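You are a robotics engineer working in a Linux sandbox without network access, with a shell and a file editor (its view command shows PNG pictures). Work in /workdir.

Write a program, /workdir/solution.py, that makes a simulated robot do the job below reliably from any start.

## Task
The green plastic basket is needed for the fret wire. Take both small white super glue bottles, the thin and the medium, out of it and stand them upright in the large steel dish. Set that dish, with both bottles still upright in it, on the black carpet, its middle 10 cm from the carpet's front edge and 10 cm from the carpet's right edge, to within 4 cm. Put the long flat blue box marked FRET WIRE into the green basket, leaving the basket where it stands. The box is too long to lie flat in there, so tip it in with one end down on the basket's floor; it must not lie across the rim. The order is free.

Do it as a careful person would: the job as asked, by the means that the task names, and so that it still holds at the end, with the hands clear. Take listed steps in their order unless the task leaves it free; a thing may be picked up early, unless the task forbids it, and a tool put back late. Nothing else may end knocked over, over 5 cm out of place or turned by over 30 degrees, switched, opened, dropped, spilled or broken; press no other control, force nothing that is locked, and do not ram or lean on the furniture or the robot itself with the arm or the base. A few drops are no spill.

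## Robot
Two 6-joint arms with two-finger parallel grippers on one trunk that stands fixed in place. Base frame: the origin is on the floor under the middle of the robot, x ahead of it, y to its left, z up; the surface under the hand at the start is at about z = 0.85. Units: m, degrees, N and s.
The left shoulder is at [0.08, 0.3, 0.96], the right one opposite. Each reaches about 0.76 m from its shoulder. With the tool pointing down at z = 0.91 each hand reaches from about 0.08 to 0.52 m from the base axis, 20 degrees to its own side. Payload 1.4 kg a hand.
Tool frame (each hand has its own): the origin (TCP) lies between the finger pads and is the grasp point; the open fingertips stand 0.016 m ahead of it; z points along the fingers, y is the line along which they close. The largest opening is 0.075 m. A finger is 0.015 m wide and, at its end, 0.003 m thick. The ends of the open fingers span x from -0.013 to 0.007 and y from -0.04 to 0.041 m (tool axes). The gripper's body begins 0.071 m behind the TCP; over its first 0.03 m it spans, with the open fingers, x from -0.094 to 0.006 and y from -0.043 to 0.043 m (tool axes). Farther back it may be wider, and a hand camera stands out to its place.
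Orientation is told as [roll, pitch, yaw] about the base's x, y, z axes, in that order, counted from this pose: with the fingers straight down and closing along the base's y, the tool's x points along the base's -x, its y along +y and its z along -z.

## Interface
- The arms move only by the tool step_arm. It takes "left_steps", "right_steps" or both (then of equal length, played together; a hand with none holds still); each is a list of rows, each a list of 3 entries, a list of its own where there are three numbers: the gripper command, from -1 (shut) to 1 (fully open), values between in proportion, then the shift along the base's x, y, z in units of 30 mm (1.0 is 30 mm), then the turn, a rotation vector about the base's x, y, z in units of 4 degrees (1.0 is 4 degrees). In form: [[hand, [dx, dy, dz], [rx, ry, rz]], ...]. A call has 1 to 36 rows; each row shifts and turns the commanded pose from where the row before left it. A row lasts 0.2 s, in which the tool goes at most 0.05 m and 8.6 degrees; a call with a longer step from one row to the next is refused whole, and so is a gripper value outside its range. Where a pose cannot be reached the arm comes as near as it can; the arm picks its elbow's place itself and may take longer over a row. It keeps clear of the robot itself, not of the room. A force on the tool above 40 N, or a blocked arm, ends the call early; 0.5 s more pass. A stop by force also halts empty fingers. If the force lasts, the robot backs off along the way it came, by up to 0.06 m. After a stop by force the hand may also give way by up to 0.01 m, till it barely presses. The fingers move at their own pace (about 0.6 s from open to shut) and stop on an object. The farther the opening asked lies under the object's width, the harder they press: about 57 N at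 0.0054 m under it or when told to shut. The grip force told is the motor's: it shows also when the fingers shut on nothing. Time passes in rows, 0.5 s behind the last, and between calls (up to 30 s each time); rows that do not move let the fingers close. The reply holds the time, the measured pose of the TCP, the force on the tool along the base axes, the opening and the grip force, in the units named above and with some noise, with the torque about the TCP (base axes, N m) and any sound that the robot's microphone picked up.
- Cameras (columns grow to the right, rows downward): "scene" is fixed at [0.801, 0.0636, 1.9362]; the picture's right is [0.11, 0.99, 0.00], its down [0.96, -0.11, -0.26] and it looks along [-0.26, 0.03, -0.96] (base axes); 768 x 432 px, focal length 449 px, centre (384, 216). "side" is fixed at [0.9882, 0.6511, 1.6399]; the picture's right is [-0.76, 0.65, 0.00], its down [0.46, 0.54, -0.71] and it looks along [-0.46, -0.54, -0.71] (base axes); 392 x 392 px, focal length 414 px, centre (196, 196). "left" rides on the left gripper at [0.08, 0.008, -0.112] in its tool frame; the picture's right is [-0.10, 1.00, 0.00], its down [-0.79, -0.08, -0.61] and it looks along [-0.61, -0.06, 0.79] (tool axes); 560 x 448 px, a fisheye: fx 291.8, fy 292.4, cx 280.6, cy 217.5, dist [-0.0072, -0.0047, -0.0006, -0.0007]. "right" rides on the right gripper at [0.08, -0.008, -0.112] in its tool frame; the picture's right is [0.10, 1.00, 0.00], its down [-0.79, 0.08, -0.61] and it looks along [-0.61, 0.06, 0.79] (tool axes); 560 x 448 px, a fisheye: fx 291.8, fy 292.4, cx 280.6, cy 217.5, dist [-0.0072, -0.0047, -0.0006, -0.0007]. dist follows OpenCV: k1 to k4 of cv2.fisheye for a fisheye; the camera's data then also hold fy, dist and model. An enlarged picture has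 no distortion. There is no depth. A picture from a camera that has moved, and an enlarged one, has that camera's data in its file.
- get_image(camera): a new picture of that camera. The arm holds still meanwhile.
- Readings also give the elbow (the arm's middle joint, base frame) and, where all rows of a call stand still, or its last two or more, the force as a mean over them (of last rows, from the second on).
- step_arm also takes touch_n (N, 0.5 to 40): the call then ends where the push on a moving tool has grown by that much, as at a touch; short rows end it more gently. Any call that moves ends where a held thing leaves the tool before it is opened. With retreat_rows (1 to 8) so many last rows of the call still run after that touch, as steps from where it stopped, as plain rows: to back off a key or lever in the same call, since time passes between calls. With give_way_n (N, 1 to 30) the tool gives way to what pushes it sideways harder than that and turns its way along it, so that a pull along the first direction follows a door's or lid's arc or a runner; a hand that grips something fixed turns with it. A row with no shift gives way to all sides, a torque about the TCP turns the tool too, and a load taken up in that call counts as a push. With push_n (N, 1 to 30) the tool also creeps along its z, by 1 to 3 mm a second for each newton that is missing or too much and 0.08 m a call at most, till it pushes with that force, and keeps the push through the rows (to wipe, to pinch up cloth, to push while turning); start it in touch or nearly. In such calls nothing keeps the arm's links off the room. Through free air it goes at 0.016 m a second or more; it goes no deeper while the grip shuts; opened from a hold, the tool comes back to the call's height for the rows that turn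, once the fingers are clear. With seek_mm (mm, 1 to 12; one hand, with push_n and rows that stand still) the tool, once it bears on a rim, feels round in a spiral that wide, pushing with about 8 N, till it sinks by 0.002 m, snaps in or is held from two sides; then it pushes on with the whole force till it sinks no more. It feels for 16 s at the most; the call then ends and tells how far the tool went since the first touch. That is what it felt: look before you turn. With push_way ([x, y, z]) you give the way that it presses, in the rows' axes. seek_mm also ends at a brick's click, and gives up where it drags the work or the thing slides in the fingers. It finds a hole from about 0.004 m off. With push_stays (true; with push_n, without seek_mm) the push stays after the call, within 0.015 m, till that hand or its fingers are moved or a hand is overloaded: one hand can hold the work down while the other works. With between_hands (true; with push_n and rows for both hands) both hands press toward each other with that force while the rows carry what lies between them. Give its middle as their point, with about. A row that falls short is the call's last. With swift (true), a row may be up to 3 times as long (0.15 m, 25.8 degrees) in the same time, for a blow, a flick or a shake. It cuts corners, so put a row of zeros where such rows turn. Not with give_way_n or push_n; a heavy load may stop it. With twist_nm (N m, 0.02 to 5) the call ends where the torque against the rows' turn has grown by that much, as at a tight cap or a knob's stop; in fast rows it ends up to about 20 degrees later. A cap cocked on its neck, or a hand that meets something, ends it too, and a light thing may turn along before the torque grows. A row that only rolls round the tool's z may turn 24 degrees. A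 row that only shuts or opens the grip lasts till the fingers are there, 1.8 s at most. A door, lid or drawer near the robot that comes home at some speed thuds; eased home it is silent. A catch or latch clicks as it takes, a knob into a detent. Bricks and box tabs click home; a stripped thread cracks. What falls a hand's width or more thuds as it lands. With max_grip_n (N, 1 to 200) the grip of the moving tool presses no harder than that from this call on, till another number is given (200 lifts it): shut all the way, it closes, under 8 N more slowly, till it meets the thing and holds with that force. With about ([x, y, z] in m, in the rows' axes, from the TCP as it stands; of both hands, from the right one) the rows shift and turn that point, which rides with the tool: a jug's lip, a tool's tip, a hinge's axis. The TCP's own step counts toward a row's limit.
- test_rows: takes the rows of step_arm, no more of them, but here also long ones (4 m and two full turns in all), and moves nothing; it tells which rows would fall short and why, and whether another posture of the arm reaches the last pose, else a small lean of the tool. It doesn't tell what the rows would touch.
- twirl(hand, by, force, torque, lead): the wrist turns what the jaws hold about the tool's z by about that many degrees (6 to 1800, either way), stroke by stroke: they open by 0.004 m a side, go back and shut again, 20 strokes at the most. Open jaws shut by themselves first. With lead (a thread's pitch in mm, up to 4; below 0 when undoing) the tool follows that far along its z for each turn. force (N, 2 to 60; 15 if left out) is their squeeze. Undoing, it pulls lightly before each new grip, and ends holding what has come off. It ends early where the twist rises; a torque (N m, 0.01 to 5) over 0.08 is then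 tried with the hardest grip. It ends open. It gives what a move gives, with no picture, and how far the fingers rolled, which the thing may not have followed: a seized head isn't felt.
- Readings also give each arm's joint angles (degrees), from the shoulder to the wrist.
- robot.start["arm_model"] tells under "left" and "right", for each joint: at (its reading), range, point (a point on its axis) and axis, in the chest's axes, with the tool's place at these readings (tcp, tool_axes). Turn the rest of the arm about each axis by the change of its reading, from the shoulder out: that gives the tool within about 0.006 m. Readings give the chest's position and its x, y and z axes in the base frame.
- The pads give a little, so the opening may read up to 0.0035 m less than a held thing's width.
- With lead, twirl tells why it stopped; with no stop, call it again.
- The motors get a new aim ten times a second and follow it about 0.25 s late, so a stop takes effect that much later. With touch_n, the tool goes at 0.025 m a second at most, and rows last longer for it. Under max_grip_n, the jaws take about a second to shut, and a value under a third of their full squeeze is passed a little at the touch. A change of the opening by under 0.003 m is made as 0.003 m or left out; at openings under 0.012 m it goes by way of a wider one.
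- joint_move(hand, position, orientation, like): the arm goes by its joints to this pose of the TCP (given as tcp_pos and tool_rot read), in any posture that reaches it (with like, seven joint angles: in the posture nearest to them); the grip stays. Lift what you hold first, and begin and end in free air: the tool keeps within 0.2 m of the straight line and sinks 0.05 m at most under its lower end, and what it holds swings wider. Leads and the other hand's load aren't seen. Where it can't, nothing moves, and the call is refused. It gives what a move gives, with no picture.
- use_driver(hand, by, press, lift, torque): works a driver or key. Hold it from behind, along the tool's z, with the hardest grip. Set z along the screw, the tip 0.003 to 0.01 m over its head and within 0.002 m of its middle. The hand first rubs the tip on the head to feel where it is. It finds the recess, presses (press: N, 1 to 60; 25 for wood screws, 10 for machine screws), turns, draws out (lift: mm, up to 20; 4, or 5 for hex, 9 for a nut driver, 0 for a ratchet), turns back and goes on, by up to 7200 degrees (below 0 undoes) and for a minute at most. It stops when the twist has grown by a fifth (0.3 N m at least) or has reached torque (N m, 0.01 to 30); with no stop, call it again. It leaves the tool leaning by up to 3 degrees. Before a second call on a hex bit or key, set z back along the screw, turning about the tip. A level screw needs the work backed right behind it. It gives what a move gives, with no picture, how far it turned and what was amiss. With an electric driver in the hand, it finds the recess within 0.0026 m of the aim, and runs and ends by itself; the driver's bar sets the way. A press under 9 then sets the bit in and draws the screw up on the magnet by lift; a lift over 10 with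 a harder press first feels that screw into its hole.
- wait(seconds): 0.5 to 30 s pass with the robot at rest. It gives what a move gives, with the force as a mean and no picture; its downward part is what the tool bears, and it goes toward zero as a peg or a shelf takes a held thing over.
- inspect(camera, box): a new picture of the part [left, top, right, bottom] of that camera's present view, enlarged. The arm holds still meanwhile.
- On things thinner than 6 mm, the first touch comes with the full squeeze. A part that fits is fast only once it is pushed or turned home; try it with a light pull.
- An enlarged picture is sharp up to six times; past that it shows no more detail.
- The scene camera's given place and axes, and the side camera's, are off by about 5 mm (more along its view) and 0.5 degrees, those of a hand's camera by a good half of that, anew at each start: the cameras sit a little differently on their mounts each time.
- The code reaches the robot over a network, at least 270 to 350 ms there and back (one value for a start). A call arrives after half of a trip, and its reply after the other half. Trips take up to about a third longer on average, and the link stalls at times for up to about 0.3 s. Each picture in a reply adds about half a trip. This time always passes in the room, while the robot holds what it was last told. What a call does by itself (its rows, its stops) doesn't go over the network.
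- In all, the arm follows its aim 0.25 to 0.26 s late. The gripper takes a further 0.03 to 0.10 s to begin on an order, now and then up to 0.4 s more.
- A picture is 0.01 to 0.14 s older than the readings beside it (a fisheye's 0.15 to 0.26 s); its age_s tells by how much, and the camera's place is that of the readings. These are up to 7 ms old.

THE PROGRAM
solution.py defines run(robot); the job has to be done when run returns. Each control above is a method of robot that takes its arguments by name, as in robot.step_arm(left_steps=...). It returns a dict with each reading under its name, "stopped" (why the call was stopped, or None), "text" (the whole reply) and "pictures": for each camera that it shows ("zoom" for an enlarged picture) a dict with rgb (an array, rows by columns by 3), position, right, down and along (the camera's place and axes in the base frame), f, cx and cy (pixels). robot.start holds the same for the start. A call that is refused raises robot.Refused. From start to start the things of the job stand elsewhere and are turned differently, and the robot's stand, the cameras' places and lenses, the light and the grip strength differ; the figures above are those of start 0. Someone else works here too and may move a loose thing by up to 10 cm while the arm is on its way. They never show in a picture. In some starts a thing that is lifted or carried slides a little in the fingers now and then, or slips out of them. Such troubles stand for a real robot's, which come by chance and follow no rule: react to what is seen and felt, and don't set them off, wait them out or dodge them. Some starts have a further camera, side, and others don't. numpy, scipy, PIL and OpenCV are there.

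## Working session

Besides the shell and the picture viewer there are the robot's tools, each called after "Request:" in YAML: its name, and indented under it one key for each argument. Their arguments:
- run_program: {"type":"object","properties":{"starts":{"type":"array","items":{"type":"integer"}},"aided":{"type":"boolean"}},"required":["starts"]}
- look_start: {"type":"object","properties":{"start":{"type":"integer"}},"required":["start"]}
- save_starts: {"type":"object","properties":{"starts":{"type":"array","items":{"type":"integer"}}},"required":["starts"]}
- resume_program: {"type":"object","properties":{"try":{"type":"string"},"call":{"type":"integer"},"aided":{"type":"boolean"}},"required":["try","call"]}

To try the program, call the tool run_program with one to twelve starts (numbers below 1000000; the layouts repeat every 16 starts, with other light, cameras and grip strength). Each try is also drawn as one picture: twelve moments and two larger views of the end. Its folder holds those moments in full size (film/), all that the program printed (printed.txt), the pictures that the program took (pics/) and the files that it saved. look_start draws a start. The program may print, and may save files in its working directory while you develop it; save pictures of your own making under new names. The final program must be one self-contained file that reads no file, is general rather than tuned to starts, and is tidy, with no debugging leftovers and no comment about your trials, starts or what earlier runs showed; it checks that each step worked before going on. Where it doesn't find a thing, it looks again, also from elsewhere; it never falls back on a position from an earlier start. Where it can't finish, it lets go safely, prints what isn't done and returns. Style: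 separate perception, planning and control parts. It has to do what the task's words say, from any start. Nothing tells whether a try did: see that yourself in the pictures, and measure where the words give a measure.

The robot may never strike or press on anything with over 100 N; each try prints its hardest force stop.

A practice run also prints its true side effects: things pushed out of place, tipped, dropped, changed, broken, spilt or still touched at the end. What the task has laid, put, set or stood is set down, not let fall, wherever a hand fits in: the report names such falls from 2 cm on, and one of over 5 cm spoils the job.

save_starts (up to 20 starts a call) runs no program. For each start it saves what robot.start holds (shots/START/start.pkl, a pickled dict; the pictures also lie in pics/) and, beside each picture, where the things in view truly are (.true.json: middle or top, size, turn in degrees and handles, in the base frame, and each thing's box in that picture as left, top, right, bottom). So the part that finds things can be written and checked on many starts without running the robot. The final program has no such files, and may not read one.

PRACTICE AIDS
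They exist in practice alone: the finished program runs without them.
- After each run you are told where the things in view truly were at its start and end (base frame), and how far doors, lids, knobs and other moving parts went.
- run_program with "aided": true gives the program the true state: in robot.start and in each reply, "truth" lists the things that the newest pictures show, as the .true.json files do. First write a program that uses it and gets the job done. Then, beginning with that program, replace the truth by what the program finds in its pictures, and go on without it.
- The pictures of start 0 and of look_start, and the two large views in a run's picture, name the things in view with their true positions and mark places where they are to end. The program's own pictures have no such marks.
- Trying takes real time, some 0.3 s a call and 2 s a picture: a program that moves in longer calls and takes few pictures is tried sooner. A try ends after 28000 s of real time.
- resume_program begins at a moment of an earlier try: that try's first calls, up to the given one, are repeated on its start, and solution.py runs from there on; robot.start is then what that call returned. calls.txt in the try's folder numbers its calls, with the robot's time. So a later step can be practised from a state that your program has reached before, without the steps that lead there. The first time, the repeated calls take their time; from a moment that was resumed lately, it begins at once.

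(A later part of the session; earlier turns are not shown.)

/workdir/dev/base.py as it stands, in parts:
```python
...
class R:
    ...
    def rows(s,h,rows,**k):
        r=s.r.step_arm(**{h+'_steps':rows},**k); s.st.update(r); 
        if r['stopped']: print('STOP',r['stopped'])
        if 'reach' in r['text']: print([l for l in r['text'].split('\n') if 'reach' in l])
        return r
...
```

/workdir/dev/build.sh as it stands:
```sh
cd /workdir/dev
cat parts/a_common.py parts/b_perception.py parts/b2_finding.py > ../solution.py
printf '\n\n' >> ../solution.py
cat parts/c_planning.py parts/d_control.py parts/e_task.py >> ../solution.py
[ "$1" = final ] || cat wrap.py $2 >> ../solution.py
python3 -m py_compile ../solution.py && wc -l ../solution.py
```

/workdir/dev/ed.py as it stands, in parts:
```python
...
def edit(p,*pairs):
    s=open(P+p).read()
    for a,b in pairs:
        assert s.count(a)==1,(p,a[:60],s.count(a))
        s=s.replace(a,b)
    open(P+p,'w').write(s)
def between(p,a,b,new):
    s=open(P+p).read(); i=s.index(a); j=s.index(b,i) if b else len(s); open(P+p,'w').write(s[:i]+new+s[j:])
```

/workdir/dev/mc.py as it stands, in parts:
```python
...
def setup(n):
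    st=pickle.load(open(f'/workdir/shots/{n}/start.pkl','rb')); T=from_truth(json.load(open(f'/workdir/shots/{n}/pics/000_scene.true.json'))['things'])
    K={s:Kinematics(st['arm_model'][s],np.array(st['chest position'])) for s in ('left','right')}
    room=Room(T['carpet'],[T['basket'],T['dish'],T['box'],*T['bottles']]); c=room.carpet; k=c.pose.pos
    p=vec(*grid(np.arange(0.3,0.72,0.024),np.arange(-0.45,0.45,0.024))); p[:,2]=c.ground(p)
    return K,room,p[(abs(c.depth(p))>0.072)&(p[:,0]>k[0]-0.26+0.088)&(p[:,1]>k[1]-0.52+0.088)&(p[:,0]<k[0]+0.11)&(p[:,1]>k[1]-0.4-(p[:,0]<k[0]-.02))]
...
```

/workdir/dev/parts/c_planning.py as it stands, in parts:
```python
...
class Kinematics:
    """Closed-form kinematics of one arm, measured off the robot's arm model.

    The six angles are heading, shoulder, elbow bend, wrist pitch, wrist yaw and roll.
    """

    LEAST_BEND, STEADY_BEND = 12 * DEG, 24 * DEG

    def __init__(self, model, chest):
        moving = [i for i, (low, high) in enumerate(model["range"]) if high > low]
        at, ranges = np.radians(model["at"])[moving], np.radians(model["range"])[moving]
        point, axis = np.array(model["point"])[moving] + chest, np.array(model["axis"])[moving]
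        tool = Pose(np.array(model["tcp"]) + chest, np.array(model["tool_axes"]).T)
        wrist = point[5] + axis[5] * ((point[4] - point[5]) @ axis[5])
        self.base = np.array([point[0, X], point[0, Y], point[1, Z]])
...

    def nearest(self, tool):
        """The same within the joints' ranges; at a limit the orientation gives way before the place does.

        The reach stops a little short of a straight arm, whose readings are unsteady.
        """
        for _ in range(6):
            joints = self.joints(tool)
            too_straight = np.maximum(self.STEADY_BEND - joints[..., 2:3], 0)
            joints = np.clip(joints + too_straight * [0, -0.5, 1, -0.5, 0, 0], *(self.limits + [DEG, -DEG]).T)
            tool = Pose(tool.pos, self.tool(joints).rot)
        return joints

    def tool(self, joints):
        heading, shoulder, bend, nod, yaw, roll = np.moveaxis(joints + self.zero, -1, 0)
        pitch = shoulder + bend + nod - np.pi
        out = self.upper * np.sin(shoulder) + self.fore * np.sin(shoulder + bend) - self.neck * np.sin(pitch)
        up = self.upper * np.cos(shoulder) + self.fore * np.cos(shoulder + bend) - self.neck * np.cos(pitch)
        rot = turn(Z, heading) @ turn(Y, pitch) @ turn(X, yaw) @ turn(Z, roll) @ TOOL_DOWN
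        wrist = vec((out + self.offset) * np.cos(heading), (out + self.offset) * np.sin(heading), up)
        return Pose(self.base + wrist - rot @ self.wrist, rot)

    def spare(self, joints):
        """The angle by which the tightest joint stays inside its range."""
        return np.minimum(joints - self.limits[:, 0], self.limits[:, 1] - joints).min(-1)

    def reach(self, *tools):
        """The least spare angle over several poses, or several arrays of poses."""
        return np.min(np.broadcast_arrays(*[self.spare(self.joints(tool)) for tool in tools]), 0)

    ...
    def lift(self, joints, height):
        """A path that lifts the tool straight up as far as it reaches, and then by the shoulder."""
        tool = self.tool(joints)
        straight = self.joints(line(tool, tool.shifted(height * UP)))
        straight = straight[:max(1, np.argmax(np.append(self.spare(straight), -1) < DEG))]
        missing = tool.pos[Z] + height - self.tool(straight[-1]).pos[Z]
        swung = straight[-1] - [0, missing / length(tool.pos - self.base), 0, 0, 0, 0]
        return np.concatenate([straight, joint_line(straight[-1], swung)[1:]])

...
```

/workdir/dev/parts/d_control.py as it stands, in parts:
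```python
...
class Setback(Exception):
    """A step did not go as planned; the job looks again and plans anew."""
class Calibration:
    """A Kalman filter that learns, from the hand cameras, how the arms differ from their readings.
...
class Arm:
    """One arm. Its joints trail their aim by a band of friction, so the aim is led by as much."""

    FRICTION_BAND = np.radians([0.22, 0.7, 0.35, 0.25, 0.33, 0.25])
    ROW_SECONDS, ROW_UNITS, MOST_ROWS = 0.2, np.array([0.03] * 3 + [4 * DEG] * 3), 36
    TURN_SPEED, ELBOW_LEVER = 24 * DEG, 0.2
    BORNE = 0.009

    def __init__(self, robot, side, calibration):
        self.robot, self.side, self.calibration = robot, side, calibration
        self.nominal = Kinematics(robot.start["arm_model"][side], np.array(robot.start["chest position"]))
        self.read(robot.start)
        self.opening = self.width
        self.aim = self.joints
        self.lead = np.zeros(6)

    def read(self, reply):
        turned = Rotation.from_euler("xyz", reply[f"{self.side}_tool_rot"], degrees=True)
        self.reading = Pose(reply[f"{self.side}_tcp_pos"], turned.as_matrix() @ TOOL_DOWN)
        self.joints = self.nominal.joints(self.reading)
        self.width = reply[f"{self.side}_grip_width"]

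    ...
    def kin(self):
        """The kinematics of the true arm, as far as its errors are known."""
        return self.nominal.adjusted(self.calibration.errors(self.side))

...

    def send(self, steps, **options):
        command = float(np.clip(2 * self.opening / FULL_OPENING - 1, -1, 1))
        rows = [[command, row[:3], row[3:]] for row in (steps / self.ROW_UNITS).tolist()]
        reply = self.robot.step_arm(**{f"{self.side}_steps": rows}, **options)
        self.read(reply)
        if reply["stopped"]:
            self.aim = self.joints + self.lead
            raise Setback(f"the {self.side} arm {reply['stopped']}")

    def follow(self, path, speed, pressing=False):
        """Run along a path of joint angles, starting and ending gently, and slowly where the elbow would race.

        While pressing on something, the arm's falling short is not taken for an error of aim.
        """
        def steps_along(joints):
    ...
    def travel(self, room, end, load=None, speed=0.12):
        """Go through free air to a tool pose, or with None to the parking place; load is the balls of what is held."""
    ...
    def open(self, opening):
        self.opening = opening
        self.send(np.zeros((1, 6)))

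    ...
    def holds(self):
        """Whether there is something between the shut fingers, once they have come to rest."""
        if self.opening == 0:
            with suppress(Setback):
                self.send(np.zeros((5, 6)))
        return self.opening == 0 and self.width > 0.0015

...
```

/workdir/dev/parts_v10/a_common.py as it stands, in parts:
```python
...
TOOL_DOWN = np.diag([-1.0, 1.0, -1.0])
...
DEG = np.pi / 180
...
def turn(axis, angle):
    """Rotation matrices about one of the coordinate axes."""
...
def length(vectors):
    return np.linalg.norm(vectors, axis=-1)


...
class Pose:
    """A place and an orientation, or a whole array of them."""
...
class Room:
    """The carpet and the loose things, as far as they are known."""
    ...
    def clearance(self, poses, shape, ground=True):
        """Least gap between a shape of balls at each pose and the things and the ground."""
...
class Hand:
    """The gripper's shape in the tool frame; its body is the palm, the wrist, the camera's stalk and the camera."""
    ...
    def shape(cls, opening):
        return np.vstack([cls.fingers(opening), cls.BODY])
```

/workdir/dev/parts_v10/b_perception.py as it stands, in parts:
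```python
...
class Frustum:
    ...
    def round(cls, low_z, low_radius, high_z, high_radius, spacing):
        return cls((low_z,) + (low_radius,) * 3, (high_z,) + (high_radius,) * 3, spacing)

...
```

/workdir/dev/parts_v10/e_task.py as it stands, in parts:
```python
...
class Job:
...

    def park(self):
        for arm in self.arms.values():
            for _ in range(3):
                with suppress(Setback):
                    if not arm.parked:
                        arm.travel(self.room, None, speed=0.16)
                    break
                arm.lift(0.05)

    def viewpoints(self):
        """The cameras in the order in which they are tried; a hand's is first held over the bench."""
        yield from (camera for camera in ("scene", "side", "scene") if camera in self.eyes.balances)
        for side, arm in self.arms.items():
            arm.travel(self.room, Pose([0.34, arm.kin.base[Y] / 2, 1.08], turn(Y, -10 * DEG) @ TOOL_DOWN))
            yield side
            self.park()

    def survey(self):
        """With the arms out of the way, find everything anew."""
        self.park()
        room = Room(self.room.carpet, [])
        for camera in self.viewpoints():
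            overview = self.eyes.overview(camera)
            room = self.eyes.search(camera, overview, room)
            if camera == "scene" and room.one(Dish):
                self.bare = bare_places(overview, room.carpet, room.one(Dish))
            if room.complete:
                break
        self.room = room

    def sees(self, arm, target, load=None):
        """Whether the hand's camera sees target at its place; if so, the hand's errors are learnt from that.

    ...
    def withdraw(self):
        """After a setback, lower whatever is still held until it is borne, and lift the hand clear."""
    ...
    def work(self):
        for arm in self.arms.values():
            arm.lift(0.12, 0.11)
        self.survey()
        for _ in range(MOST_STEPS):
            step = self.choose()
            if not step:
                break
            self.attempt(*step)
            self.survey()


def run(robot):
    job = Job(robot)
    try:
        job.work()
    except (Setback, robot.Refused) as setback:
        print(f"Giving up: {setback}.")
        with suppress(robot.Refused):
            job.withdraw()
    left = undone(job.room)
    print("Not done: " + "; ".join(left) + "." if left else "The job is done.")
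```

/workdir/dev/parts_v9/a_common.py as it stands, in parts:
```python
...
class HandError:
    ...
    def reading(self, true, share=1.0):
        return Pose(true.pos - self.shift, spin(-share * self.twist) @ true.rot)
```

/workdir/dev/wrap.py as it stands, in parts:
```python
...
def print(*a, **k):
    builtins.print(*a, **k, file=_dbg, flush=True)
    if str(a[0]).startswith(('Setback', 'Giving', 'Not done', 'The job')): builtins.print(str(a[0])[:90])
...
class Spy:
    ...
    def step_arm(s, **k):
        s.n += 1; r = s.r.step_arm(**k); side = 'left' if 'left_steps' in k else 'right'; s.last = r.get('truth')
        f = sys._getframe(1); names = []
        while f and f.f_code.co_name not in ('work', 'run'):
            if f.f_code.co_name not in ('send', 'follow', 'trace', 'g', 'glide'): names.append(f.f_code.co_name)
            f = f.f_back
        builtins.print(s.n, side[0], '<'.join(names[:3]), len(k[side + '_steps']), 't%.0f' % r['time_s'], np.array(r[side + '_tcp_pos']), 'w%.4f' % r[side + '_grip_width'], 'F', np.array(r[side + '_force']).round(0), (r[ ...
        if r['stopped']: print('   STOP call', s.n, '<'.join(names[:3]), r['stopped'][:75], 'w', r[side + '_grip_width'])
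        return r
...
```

```bash
cd /workdir && sed -i 's/LEAST_BEND, STEADY_BEND = 12 \* DEG, 24 \* DEG/LEAST_BEND, STEADY_BEND = 12 * DEG, 26 * DEG/' dev/parts/c_planning.py && cat > dev/t19.py <<'EOF'
# offline: longest rows that follow() makes
import sys; sys.argv=['x']
exec(open('/workdir/dev/mc.py').read().split("def fall")[0])
exec(open('/workdir/dev/parts/d_control.py').read())
class Fake:
    def __init__(s,st): s.start=st; s.rows=[]; s.pose={}
    def step_arm(s,**k):
        side='left' if 'left_steps' in k else 'right'; arm=ARMS[side]
        for _,d,r in k[side+'_steps']: s.rows.append((length(np.array(d))*.03,length(np.array(r))*4))
        t=arm.nominal.tool(arm.aim-arm.lead+RNG.normal(size=6)*.4*DEG)
        return {side+'_tool_rot':Rotation.from_matrix(t.rot@TOOL_DOWN).as_euler('xyz',degrees=True),side+'_tcp_pos':t.pos,side+'_grip_width':.04,'stopped':None}
RNG=np.random.default_rng(0); worst=[]
for n in range(0,16,2):
    K,room,bare=setup(n); st=pickle.load(open(f'/workdir/shots/{n}/start.pkl','rb')); F=Fake(st); c=Calibration(); ARMS={s:Arm(F,s,c) for s in ('left','right')}
    for arm in ARMS.values():
        arm.lift(.12,.11); arm.travel(room,None,speed=.16)
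        for _ in range(40):
            t=Pose([RNG.uniform(.3,.68),RNG.uniform(-.35,.45),RNG.uniform(.93,1.02)],turn(Z,RNG.uniform(-2,2))@turn(Y,-RNG.uniform(0,55)*DEG)@TOOL_DOWN)
            if arm.kin.reach(t)<3*DEG or room.clearance(t,Hand.shape(.04))<.003: continue
            try: arm.travel(room,t); arm.travel(room,None,speed=.16)
            except Setback as e: pass
    R=np.array(F.rows); print(n,len(R),R.max(0).round(4),(R[:,0]>.047).sum(),(R[:,1]>8).sum(),flush=True)
EOF
python3 dev/t19.py
```

```text
0 1572 [0.043 6.462] 0 0
2 1117 [0.043 6.544] 0 0
4 1396 [0.043 6.499] 0 0
6 1285 [0.043 6.535] 0 0
8 1545 [0.043 6.437] 0 0
10 1394 [0.043 6.529] 0 0
12 1091 [0.042 6.498] 0 0
14 852 [0.042 6.407] 0 0
```

```bash
cd /workdir && sh dev/build.sh final && awk 'length>120' solution.py | wc -l; grep -n -i -E "truth|pickle|open\(.*['\"]|debug|start [0-9]|trial" solution.py; cp solution.py dev/final_a.py
```

```text
2049 ../solution.py
0
```

Request:
run_program:
  starts: [208,209,210,211,212,213,214,215]

```text
start 208: the program ran to its end; ended at 409 s after 192 calls; force stops 0; side effects: none; picture: runs/024_start208/film.png
truly, at the start (base frame, m): thin super glue bottle middle [0.502, 0.14, 0.883], turned -90.0 degrees; parts dish top [0.523, -0.156, 0.864], turned 4.0 degrees; medium super glue bottle middle [0.502, 0.08, 0.883], turned -90.0 degrees; steel parts dish middle [0.523, -0.156, 0.871], turned 4.0 degrees; black bench carpet top [0.79, 0.3, 0.856], turned -90.0 degrees; fret wire box middle [0.486, 0.401, 0.857], turned 96.0 degrees; used battery box middle [0.502, 0.11, 0.885], turned -90.0 degrees; glue nozzle cap middle [0.502, 0.14, 0.94], turned -90.0 degrees; glue nozzle cap middle [0.502, 0.08, 0.938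], turned -90.0 degrees
truly, at the end (base frame, m): thin super glue bottle middle [0.729, 0.215, 0.899], turned -76.0 degrees; parts dish top [0.731, 0.187, 0.87], turned 5.0 degrees; medium super glue bottle middle [0.732, 0.159, 0.899], turned -7.0 degrees; steel parts dish middle [0.731, 0.187, 0.877], turned 5.0 degrees; black bench carpet top [0.79, 0.3, 0.856], turned -90.0 degrees; fret wire box middle [0.501, 0.099, 0.899], turned 0.0 degrees; used battery box middle [0.502, 0.11, 0.885], turned -90.0 degrees
truly, parts that move: multimeter dial turns from 0 (shut) to 180 (open) degrees: 0 at the start, 0 to 0 on the way, 0 at the end
The job is done.

start 209: the program ran to its end; ended at 432 s after 187 calls; force stops 0; side effects: none; picture: runs/024_start209/film.png
truly, at the start (base frame, m): thin super glue bottle middle [0.502, -0.008, 0.883], turned -90.0 degrees; parts dish top [0.565, -0.23, 0.864], turned -26.0 degrees; medium super glue bottle middle [0.502, -0.068, 0.883], turned -90.0 degrees; steel parts dish middle [0.565, -0.23, 0.871], turned -26.0 degrees; black bench carpet top [0.79, 0.3, 0.856], turned -90.0 degrees; fret wire box middle [0.467, 0.331, 0.857], turned 121.0 degrees; used battery box middle [0.502, -0.038, 0.885], turned -90.0 degrees; glue nozzle cap middle [0.502, -0.068, 0.938], turned -90.0 degrees; glue nozzle cap middle [0.502, -0.008, 0.94], turned -90.0 degrees
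truly, at the end (base frame, m): thin super glue bottle middle [0.751, 0.164, 0.899], turned -72.0 degrees; parts dish top [0.736, 0.186, 0.87], turned -29.0 degrees; medium super glue bottle middle [0.746, 0.213, 0.899], turned -78.0 degrees; steel parts dish middle [0.736, 0.186, 0.877], turned -29.0 degrees; black bench carpet top [0.79, 0.3, 0.856], turned -90.0 degrees; fret wire box middle [0.504, -0.049, 0.899], turned 0.0 degrees; used battery box middle [0.502, -0.038, 0.885], turned -90.0 degrees
truly, parts that move: multimeter dial turns from 0 (shut) to 180 (open) degrees: 0 at the start, 0 to 0 on the way, 0 at the end
The job is done.

start 210: the program ran to its end; ended at 425 s after 187 calls; force stops 0; side effects: none; picture: runs/024_start210/film.png
truly, at the start (base frame, m): thin super glue bottle middle [0.502, 0.019, 0.883], turned -90.0 degrees; parts dish top [0.521, -0.212, 0.864], turned 84.0 degrees; medium super glue bottle middle [0.502, -0.041, 0.883], turned -90.0 degrees; steel parts dish middle [0.521, -0.212, 0.871], turned 84.0 degrees; black bench carpet top [0.79, 0.25, 0.856], turned -90.0 degrees; fret wire box middle [0.428, 0.27, 0.857], turned 156.0 degrees; used battery box middle [0.502, -0.011, 0.885], turned -90.0 degrees; glue nozzle cap middle [0.502, -0.041, 0.938], turned -90.0 degrees; glue nozzle cap middle [0.502, 0.019, 0.94], turned -90.0 degrees
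truly, at the end (base frame, m): thin super glue bottle middle [0.717, 0.167, 0.899], turned -64.0 degrees; parts dish top [0.723, 0.135, 0.87], turned 86.0 degrees; medium super glue bottle middle [0.72, 0.111, 0.899], turned -15.0 degrees; steel parts dish middle [0.723, 0.135, 0.877], turned 86.0 degrees; black bench carpet top [0.79, 0.25, 0.856], turned -90.0 degrees; fret wire box middle [0.502, -0.022, 0.899], turned 0.0 degrees; used battery box middle [0.502, -0.011, 0.885], turned -90.0 degrees
truly, parts that move: multimeter dial turns from 0 (shut) to 180 (open) degrees: 0 at the start, 0 to 0 on the way, 0 at the end
The job is done.

start 211: the program ran to its end; ended at 437 s after 196 calls; force stops 0; side effects: none; picture: runs/024_start211/film.png
truly, at the start (base frame, m): thin super glue bottle middle [0.452, 0.127, 0.883], turned -90.0 degrees; parts dish top [0.492, -0.186, 0.864], turned 12.0 degrees; medium super glue bottle middle [0.452, 0.067, 0.883], turned -90.0 degrees; steel parts dish middle [0.492, -0.186, 0.871], turned 12.0 degrees; black bench carpet top [0.74, 0.25, 0.856], turned -90.0 degrees; fret wire box middle [0.472, 0.317, 0.857], turned -165.0 degrees; used battery box middle [0.452, 0.097, 0.885], turned -90.0 degrees; glue nozzle cap middle [0.452, 0.127, 0.94], turned -90.0 degrees; glue nozzle cap middle [0.452, 0.067, 0.938], turned -90.0 degrees
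truly, at the end (base frame, m): thin super glue bottle middle [0.691, 0.16, 0.899], turned -59.0 degrees; parts dish top [0.682, 0.134, 0.87], turned 0.0 degrees; medium super glue bottle middle [0.667, 0.107, 0.899], turned -29.0 degrees; steel parts dish middle [0.682, 0.134, 0.877], turned 0.0 degrees; black bench carpet top [0.74, 0.25, 0.856], turned -90.0 degrees; fret wire box middle [0.452, 0.086, 0.899], turned 180.0 degrees; used battery box middle [0.452, 0.097, 0.885], turned -90.0 degrees
truly, parts that move: multimeter dial turns from 0 (shut) to 180 (open) degrees: 0 at the start, 0 to 0 on the way, 0 at the end
Setback: the dish is not where it was seen.
The job is done.

start 212: the program ran to its end; ended at 426 s after 191 calls; force stops 0; side effects: none; picture: runs/024_start212/film.png
truly, at the start (base frame, m): thin super glue bottle middle [0.452, 0.117, 0.883], turned -90.0 degrees; parts dish top [0.488, -0.188, 0.864], turned -38.0 degrees; medium super glue bottle middle [0.452, 0.057, 0.883], turned -90.0 degrees; steel parts dish middle [0.488, -0.188, 0.871], turned -38.0 degrees; black bench carpet top [0.74, 0.35, 0.856], turned -90.0 degrees; fret wire box middle [0.459, 0.398, 0.857], turned 169.0 degrees; used battery box middle [0.452, 0.087, 0.885], turned -90.0 degrees; glue nozzle cap middle [0.452, 0.117, 0.94], turned -90.0 degrees; glue nozzle cap middle [0.452, 0.057, 0.938], turned -90.0 degrees
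truly, at the end (base frame, m): thin super glue bottle middle [0.7, 0.259, 0.899], turned -128.0 degrees; parts dish top [0.684, 0.236, 0.87], turned -43.0 degrees; medium super glue bottle middle [0.681, 0.197, 0.899], turned -32.0 degrees; steel parts dish middle [0.684, 0.236, 0.877], turned -43.0 degrees; black bench carpet top [0.74, 0.35, 0.856], turned -90.0 degrees; fret wire box middle [0.45, 0.076, 0.899], turned 0.0 degrees; used battery box middle [0.452, 0.087, 0.885], turned -90.0 degrees
truly, parts that move: multimeter dial turns from 0 (shut) to 180 (open) degrees: 0 at the start, 0 to 0 on the way, 0 at the end
The job is done.

start 213: the program ran to its end; ended at 504 s after 213 calls; force stops 0; side effects: none; picture: runs/024_start213/film.png
truly, at the start (base frame, m): thin super glue bottle middle [0.452, 0.186, 0.883], turned -90.0 degrees; parts dish top [0.468, -0.002, 0.864], turned 175.0 degrees; medium super glue bottle middle [0.452, 0.126, 0.883], turned -90.0 degrees; steel parts dish middle [0.468, -0.002, 0.871], turned 175.0 degrees; black bench carpet top [0.74, 0.35, 0.856], turned -90.0 degrees; fret wire box middle [0.35, 0.52, 0.857], turned -172.0 degrees; used battery box middle [0.452, 0.156, 0.885], turned -90.0 degrees; glue nozzle cap middle [0.452, 0.186, 0.94], turned -90.0 degrees; glue nozzle cap middle [0.452, 0.126, 0.938], turned -90.0 degrees
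truly, at the end (base frame, m): thin super glue bottle middle [0.709, 0.253, 0.899], turned 180.0 degrees; parts dish top [0.687, 0.227, 0.87], turned 176.0 degrees; medium super glue bottle middle [0.683, 0.193, 0.899], turned -77.0 degrees; steel parts dish middle [0.687, 0.227, 0.877], turned 176.0 degrees; black bench carpet top [0.74, 0.35, 0.856], turned -90.0 degrees; fret wire box middle [0.452, 0.143, 0.899], turned -180.0 degrees; used battery box middle [0.452, 0.154, 0.885], turned -90.0 degrees
truly, parts that move: multimeter dial turns from 0 (shut) to 180 (open) degrees: 0 at the start, 0 to 0 on the way, 0 at the end
Setback: the left arm stopped in row 6 (left hand): the held thing left the tool; the commanded pose is now the measured one.
Setback: the left arm stopped in row 7 (left hand): the held thing left the tool; the commanded pose is now the measured one.
The job is done.

start 214: the program ran to its end; ended at 324 s after 145 calls; force stops 0; side effects: none; picture: runs/024_start214/film.png
truly, at the start (base frame, m): thin super glue bottle middle [0.452, 0.12, 0.883], turned -90.0 degrees; parts dish top [0.489, -0.209, 0.864], turned -40.0 degrees; medium super glue bottle middle [0.452, 0.06, 0.883], turned -90.0 degrees; steel parts dish middle [0.489, -0.209, 0.871], turned -40.0 degrees; black bench carpet top [0.74, 0.3, 0.856], turned -90.0 degrees; fret wire box middle [0.386, 0.456, 0.857], turned -16.0 degrees; used battery box middle [0.452, 0.09, 0.885], turned -90.0 degrees; glue nozzle cap middle [0.452, 0.12, 0.94], turned -90.0 degrees; glue nozzle cap middle [0.452, 0.06, 0.938], turned -90.0 degrees
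truly, at the end (base frame, m): thin super glue bottle middle [0.687, 0.22, 0.899], turned -58.0 degrees; parts dish top [0.681, 0.193, 0.87], turned -31.0 degrees; medium super glue bottle middle [0.679, 0.166, 0.899], turned -10.0 degrees; steel parts dish middle [0.681, 0.193, 0.877], turned -31.0 degrees; black bench carpet top [0.74, 0.3, 0.856], turned -90.0 degrees; fret wire box middle [0.386, 0.456, 0.857], turned -16.0 degrees; used battery box middle [0.452, 0.09, 0.885], turned -90.0 degrees; glue nozzle cap middle [0.687, 0.22, 0.956], turned -58.0 degrees; glue nozzle cap middle [0.679, 0.166, 0.954], turned -10.0 degrees; amplifier fuse middle [0.89, 0.21, 0.859], turned -20.0 degrees; single coil pickup middle [0.915, 0.154, 0.863], turned -82.0 degrees; test lead middle [0.955, 0.399, 0.863]; multimeter dial middle [1.008, 0.289, 0.891], turned to 0.0 degrees (shut 0.0, open 180.0); cored solder wire middle [0.877, -0.099, 0.851], turned -87.0 degrees; multimeter middle [1.024, 0.334, 0.871], turned -110.0 degrees
truly, parts that move: multimeter dial turns from 0 (shut) to 180 (open) degrees: 0 at the start, 0 to 0 on the way, 0 at the end
Giving up: row 1 steps farther than a row can; nothing moved.
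Not done: the box tipped into the basket.

start 215: the program ran to its end; ended at 329 s after 149 calls; force stops 0; side effects: none; picture: runs/024_start215/film.png
truly, at the start (base frame, m): thin super glue bottle middle [0.452, 0.011, 0.883], turned -90.0 degrees; parts dish top [0.511, -0.243, 0.864], turned 2.0 degrees; medium super glue bottle middle [0.452, -0.049, 0.883], turned -90.0 degrees; steel parts dish middle [0.511, -0.243, 0.871], turned 2.0 degrees; black bench carpet top [0.74, 0.1, 0.856], turned -90.0 degrees; fret wire box middle [0.388, 0.135, 0.857], turned -94.0 degrees; used battery box middle [0.452, -0.019, 0.885], turned -90.0 degrees; glue nozzle cap middle [0.452, -0.049, 0.938], turned -90.0 degrees; glue nozzle cap middle [0.452, 0.011, 0.94], turned -90.0 degrees
truly, at the end (base frame, m): thin super glue bottle middle [0.677, -0.044, 0.899], turned -125.0 degrees; parts dish top [0.681, -0.012, 0.87], turned 0.0 degrees; medium super glue bottle middle [0.69, 0.012, 0.899], turned 151.0 degrees; steel parts dish middle [0.681, -0.012, 0.877], turned 0.0 degrees; black bench carpet top [0.74, 0.1, 0.856], turned -90.0 degrees; fret wire box middle [0.452, -0.03, 0.899], turned -180.0 degrees; used battery box middle [0.452, -0.019, 0.885], turned -90.0 degrees
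truly, parts that move: multimeter dial turns from 0 (shut) to 180 (open) degrees: 0 at the start, 0 to 0 on the way, 0 at the end
The job is done.
```

```bash
cd /workdir && tail -22 runs/024_start214/calls.txt; ls runs/024_start214 runs/024_start214/film
```

```text
122 282.6 s step_arm
123 283.9 s step_arm
124 285.2 s step_arm
125 287.0 s step_arm
126 288.5 s step_arm
127 290.0 s step_arm
128 291.4 s step_arm
129 292.6 s step_arm
130 294.2 s step_arm
131 295.5 s step_arm
132 296.8 s step_arm
133 298.1 s step_arm
134 299.6 s step_arm
135 301.4 s step_arm
136 302.8 s step_arm
137 305.9 s step_arm
138 307.0 s step_arm
139 307.4 s get_image
140 308.0 s inspect
141 309.6 s inspect
142 310.3 s inspect
143 322.7 s step_arm
runs/024_start214:
calls.txt
film
film.png
pics
printed.txt
solution.py

runs/024_start214/film:
00_0s.png
01_38s.png
02_60s.png
03_79s.png
04_99s.png
05_117s.png
06_148s.png
07_171s.png
08_202s.png
09_229s.png
10_289s.png
11_324s.png
```

View /workdir/runs/024_start214/film.png

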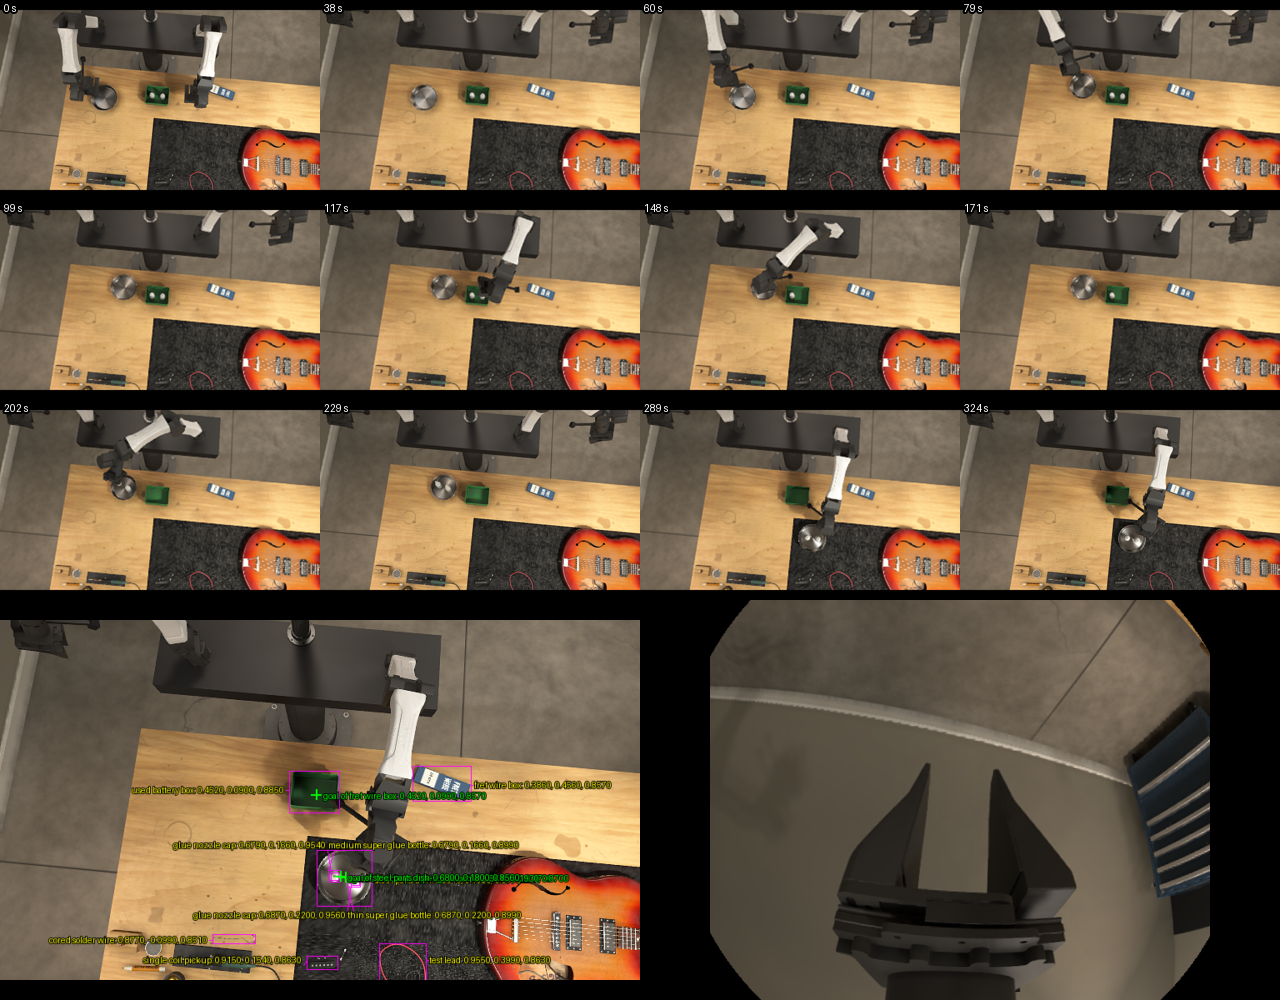

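```bash
cd /workdir && cat > solution.py <<'EOF'
def run(robot):
    print({k: v for k, v in robot.start.items() if k in ('stopped',)})
    print('\n'.join(l for l in robot.start['text'].splitlines() if not l.startswith(('right_', 'chest')))[:1500])
EOF
```

```text
(no output)
```

Request:
resume_program:
  try: "024_start214"
  call: 138

```text
start 214: the program ran to its end; ended at 307 s after 0 calls; force stops 0; side effects: none; picture: runs/025_start214/film.png
truly, at the start (base frame, m): thin super glue bottle middle [0.452, 0.12, 0.883], turned -90.0 degrees; parts dish top [0.489, -0.209, 0.864], turned -40.0 degrees; medium super glue bottle middle [0.452, 0.06, 0.883], turned -90.0 degrees; steel parts dish middle [0.489, -0.209, 0.871], turned -40.0 degrees; black bench carpet top [0.74, 0.3, 0.856], turned -90.0 degrees; fret wire box middle [0.386, 0.456, 0.857], turned -16.0 degrees; used battery box middle [0.452, 0.09, 0.885], turned -90.0 degrees; glue nozzle cap middle [0.452, 0.12, 0.94], turned -90.0 degrees; glue nozzle cap middle [0.452, 0.06, 0.938], turned -90.0 degrees
truly, at the end (base frame, m): thin super glue bottle middle [0.687, 0.22, 0.899], turned -58.0 degrees; parts dish top [0.681, 0.193, 0.87], turned -31.0 degrees; medium super glue bottle middle [0.679, 0.166, 0.899], turned -10.0 degrees; steel parts dish middle [0.681, 0.193, 0.877], turned -31.0 degrees; black bench carpet top [0.74, 0.3, 0.856], turned -90.0 degrees; fret wire box middle [0.386, 0.456, 0.857], turned -16.0 degrees; used battery box middle [0.452, 0.09, 0.885], turned -90.0 degrees; glue nozzle cap middle [0.687, 0.22, 0.956], turned -58.0 degrees; glue nozzle cap middle [0.679, 0.166, 0.954], turned -10.0 degrees; amplifier fuse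 middle [0.89, 0.21, 0.859], turned -20.0 degrees; single coil pickup middle [0.915, 0.154, 0.863], turned -82.0 degrees; test lead middle [0.955, 0.399, 0.863]; cored solder wire middle [0.877, -0.099, 0.851], turned -87.0 degrees; multimeter middle [1.024, 0.334, 0.871], turned -110.0 degrees
truly, parts that move: multimeter dial turns from 0 (shut) to 180 (open) degrees: 0 at the start, 0 to 0 on the way, 0 at the end
{'stopped': None}
time_s: 307.0
left_tcp_pos: [0.6205, 0.231, 0.9949]
left_tool_rot: [-20.3, -24.1, 56.0]
left_force: [0.3, -0.8, 1.1]
left_ft_torque: [0.01, -0.01, 0.01]
left_grip_width: 0.0356
left_grasp_force: 0.0
left_joint angles: [6.4, 58.9, 0.0, 15.7, 75.9, 100.3, 55.3]
left_elbow: [0.3038, 0.272, 1.096]
left hand out of reach, approached as far as the arm can: row 1 (row 1: the arm can't take that pose from this posture; short by 0.009 m and 0.0 degrees)
left joints allow a turn about the tool's z of: [0.0, 0.0]
```

```bash
cd /workdir && cat > dev/x_reach.py <<'EOF'

def run(robot):
    global SPY
    SPY = Spy(robot)
    st = pickle.load(open('/workdir/shots/6/start.pkl', 'rb'))
    SPY.start = {**st, **robot.start, 'pictures': st['pictures']}
    def show(r): builtins.print(r['time_s'], r['left_tcp_pos'], r['left_tool_rot'], r['left_joint angles'], r['stopped'] or '', [l for l in r['text'].splitlines() if l.startswith('left hand')], [k for k in r if not k.startswith(('left_', 'right_'))])
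    show(robot.start)
    arm = Arm(SPY, 'left', Calibration()); builtins.print(np.degrees(arm.joints).round(1))
    step = robot.step_arm
    def spy(**k):
        builtins.print(len(k['left_steps']), 'rows', np.round(k['left_steps'][0][1], 2), np.round(k['left_steps'][1][1], 2)); r = step(**k); show(r); return r
    robot.step_arm = spy
    show(robot.wait(seconds=1))
    arm.travel(Room(None, []), None, speed=0.16)
EOF
sh dev/build.sh x x_reach.py
```

```text
2142 ../solution.py
```

Request:
resume_program:
  try: "024_start214"
  call: 137

```text
start 214: the program ran to its end; ended at 314 s after 2 calls; force stops 0; side effects: none; picture: runs/026_start214/film.png
truly, at the start (base frame, m): thin super glue bottle middle [0.452, 0.12, 0.883], turned -90.0 degrees; parts dish top [0.489, -0.209, 0.864], turned -40.0 degrees; medium super glue bottle middle [0.452, 0.06, 0.883], turned -90.0 degrees; steel parts dish middle [0.489, -0.209, 0.871], turned -40.0 degrees; black bench carpet top [0.74, 0.3, 0.856], turned -90.0 degrees; fret wire box middle [0.386, 0.456, 0.857], turned -16.0 degrees; used battery box middle [0.452, 0.09, 0.885], turned -90.0 degrees; glue nozzle cap middle [0.452, 0.12, 0.94], turned -90.0 degrees; glue nozzle cap middle [0.452, 0.06, 0.938], turned -90.0 degrees
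truly, at the end (base frame, m): thin super glue bottle middle [0.687, 0.22, 0.899], turned -58.0 degrees; parts dish top [0.681, 0.193, 0.87], turned -31.0 degrees; medium super glue bottle middle [0.679, 0.166, 0.899], turned -10.0 degrees; steel parts dish middle [0.681, 0.193, 0.877], turned -31.0 degrees; black bench carpet top [0.74, 0.3, 0.856], turned -90.0 degrees; fret wire box middle [0.386, 0.456, 0.857], turned -16.0 degrees; used battery box middle [0.452, 0.09, 0.885], turned -90.0 degrees
truly, parts that move: multimeter dial turns from 0 (shut) to 180 (open) degrees: 0 at the start, 0 to 0 on the way, 0 at the end
305.9 [0.6171, 0.2241, 0.9815] [-18.9, -23.4, 55.3] [7.2, 55.6, 0.0, 25.0, 71.5, 100.7, 56.0]  [] ['stopped', 'text', 'time_s', "left joints allow a turn about the tool's z of", 'chest position', 'chest axes', 'pictures', 'arm_model']
[-7.2 55.7 11.  85.4 10.6 55.9]
307.8 [0.6169, 0.2237, 0.9808] [-18.8, -23.4, 55.3] [7.3, 55.6, 0.0, 25.0, 71.6, 100.7, 56.0]  [] ['stopped', 'text', 'time_s', 'chest position', 'chest axes', 'pictures']
25 rows [-0.03  0.64  0.22] [-0.05  0.62  0.06]
313.7 [0.1192, 0.6421, 0.9808] [0.1, -23.5, 80.3] [-80.2, 4.2, 0.0, 100.6, 51.6, 90.1, 0.2]  [] ['stopped', 'text', 'time_s', "left joints allow a turn about the tool's z of", 'chest position', 'chest axes', 'pictures']
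```

```bash
cd /workdir && python3 - <<'EOF'
exec(open('/workdir/dev/ed.py').read())
between('c_planning.py','    def nearest(self, tool):','    def tool(self, joints):','''    def steadied(self, joints):
        """The same with the wrist drawn in if the arm is nearly straight, as its readings are then unsteady."""
        return joints + np.maximum(self.STEADY_BEND - joints[..., 2:3], 0) * [0, -0.5, 1, -0.5, 0, 0]

    def nearest(self, tool):
        """Steady joint angles within their ranges; at a limit the orientation gives way before the place does."""
        for _ in range(6):
            joints = np.clip(self.steadied(self.joints(tool)), *(self.limits + [DEG, -DEG]).T)
            tool = Pose(tool.pos, self.tool(joints).rot)
        return joints

''')
edit('c_planning.py',
('''        straight = straight[:max(1, np.argmax(np.append(self.spare(straight), -1) < DEG))]
        missing = tool.pos[Z] + height - self.tool(straight[-1]).pos[Z]
        swung = straight[-1] - [0, missing / length(tool.pos - self.base), 0, 0, 0, 0]
''','''        beyond = (self.spare(straight) < DEG) | (straight[:, 2] < self.STEADY_BEND)
        straight = straight[:max(1, np.argmax(np.append(beyond, True)))]
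        missing = tool.pos[Z] + height - self.tool(straight[-1]).pos[Z]
        swung = self.steadied(straight[-1]) - [0, missing / length(tool.pos - self.base), 0, 0, 0, 0]
'''))
edit('d_control.py',
('''    BORNE = 0.009
''','''    BORNE, ASTRAY = 0.009, 0.04
'''),
('''    def send(self, steps, **options):
''','''    def send(self, steps, **options):
        """Play rows of shifts and turns, and make sure that the arm has followed them."""
'''),
('''        reply = self.robot.step_arm(**{f"{self.side}_steps": rows}, **options)
        self.read(reply)
        if reply["stopped"]:
            self.aim = self.joints + self.lead
            raise Setback(f"the {self.side} arm {reply['stopped']}")
''','''        try:
            reply = self.robot.step_arm(**{f"{self.side}_steps": rows}, **options)
            self.read(reply)
            astray = length(self.reading.pos - self.nominal.tool(self.aim).pos) > self.ASTRAY
            trouble = reply["stopped"] or astray and "fell short of its aim"
        except self.robot.Refused as refusal:
            trouble = f"was refused a move ({refusal})"
        if trouble:
            self.aim = self.joints + self.lead
            raise Setback(f"the {self.side} arm {trouble}")
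'''))
between('e_task.py','    def park(self):','        room = Room(self.room.carpet, [])','''    def park(self):
        """Swing both arms aside; one that does not get there is lifted and tried again."""
        for arm in self.arms.values():
            for again in (False, True, True):
                with suppress(Setback):
                    if again and not arm.parked:
                        arm.lift(0.05)
                    if not arm.parked:
                        arm.travel(self.room, None, speed=0.16)

    def viewpoints(self):
        """The cameras in the order in which they are tried; a hand's is first held over the bench."""
        self.park()
        yield from (camera for camera in ("scene", "side", "scene") if camera in self.eyes.balances)
        for side, arm in self.arms.items():
            with suppress(Setback):
                arm.travel(self.room, Pose([0.34, arm.kin.base[Y] / 2, 1.08], turn(Y, -10 * DEG) @ TOOL_DOWN))
                yield side
            self.park()

    def survey(self):
        """With the arms out of the way, find everything anew."""
''')
edit('e_task.py',
('''                break
        self.room = room
''','''                break
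        self.room = room
        self.park()
'''),
('''            arm.lift(0.12, 0.11)
''','''            with suppress(Setback):
                arm.lift(0.12, 0.11)
'''),
('''    except (Setback, robot.Refused) as setback:
        print(f"Giving up: {setback}.")
        with suppress(robot.Refused):
            job.withdraw()
''','''    except robot.Refused as refusal:
        print(f"Giving up: {refusal}.")
        job.withdraw()
'''))
s=open('/workdir/dev/wrap.py').read()
s=s.replace('''        if r['stopped']: print(''','''        if 'out of reach' in r['text']: print('   REACH call', s.n, '<'.join(names[:3]), [l for l in r['text'].splitlines() if 'out of reach' in l][0][:200])
        if r['stopped']: print(''')
open('/workdir/dev/wrap.py','w').write(s)
EOF
sed -n '/def park/,/def sees/p' dev/parts/e_task.py; sed -n '/def work/,$p' dev/parts/e_task.py; sh dev/build.sh
```

```text
    def park(self):
        """Swing both arms aside; one that does not get there is lifted and tried again."""
        for arm in self.arms.values():
            for again in (False, True, True):
                with suppress(Setback):
                    if again and not arm.parked:
                        arm.lift(0.05)
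                    if not arm.parked:
                        arm.travel(self.room, None, speed=0.16)

    def viewpoints(self):
        """The cameras in the order in which they are tried; a hand's is first held over the bench."""
        self.park()
        yield from (camera for camera in ("scene", "side", "scene") if camera in self.eyes.balances)
        for side, arm in self.arms.items():
            with suppress(Setback):
                arm.travel(self.room, Pose([0.34, arm.kin.base[Y] / 2, 1.08], turn(Y, -10 * DEG) @ TOOL_DOWN))
                yield side
            self.park()

    def survey(self):
        """With the arms out of the way, find everything anew."""
        room = Room(self.room.carpet, [])
        for camera in self.viewpoints():
            overview = self.eyes.overview(camera)
            room = self.eyes.search(camera, overview, room)
            if camera == "scene" and room.one(Dish):
                self.bare = bare_places(overview, room.carpet, room.one(Dish))
            if room.complete:
                break
        self.room = room
        self.park()

    def sees(self, arm, target, load=None):
    def work(self):
        for arm in self.arms.values():
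            with suppress(Setback):
                arm.lift(0.12, 0.11)
        self.survey()
        for _ in range(MOST_STEPS):
            step = self.choose()
            if not step:
                break
            self.attempt(*step)
            self.survey()


def run(robot):
    job = Job(robot)
    try:
        job.work()
    except robot.Refused as refusal:
        print(f"Giving up: {refusal}.")
        job.withdraw()
    left = undone(job.room)
    print("Not done: " + "; ".join(left) + "." if left else "The job is done.")
2137 ../solution.py
```

```bash
cd /workdir && sed -i 's/BORNE, ASTRAY = 0.009, 0.04/BORNE, ASTRAY = 0.009, 0.06/' dev/parts/d_control.py && sh dev/build.sh && python3 dev/t19.py 2>&1 | tail -3
```

```text
2137 ../solution.py
10 1394 [0.043 6.529] 0 0
12 1091 [0.042 6.498] 0 0
14 852 [0.042 6.407] 0 0
```

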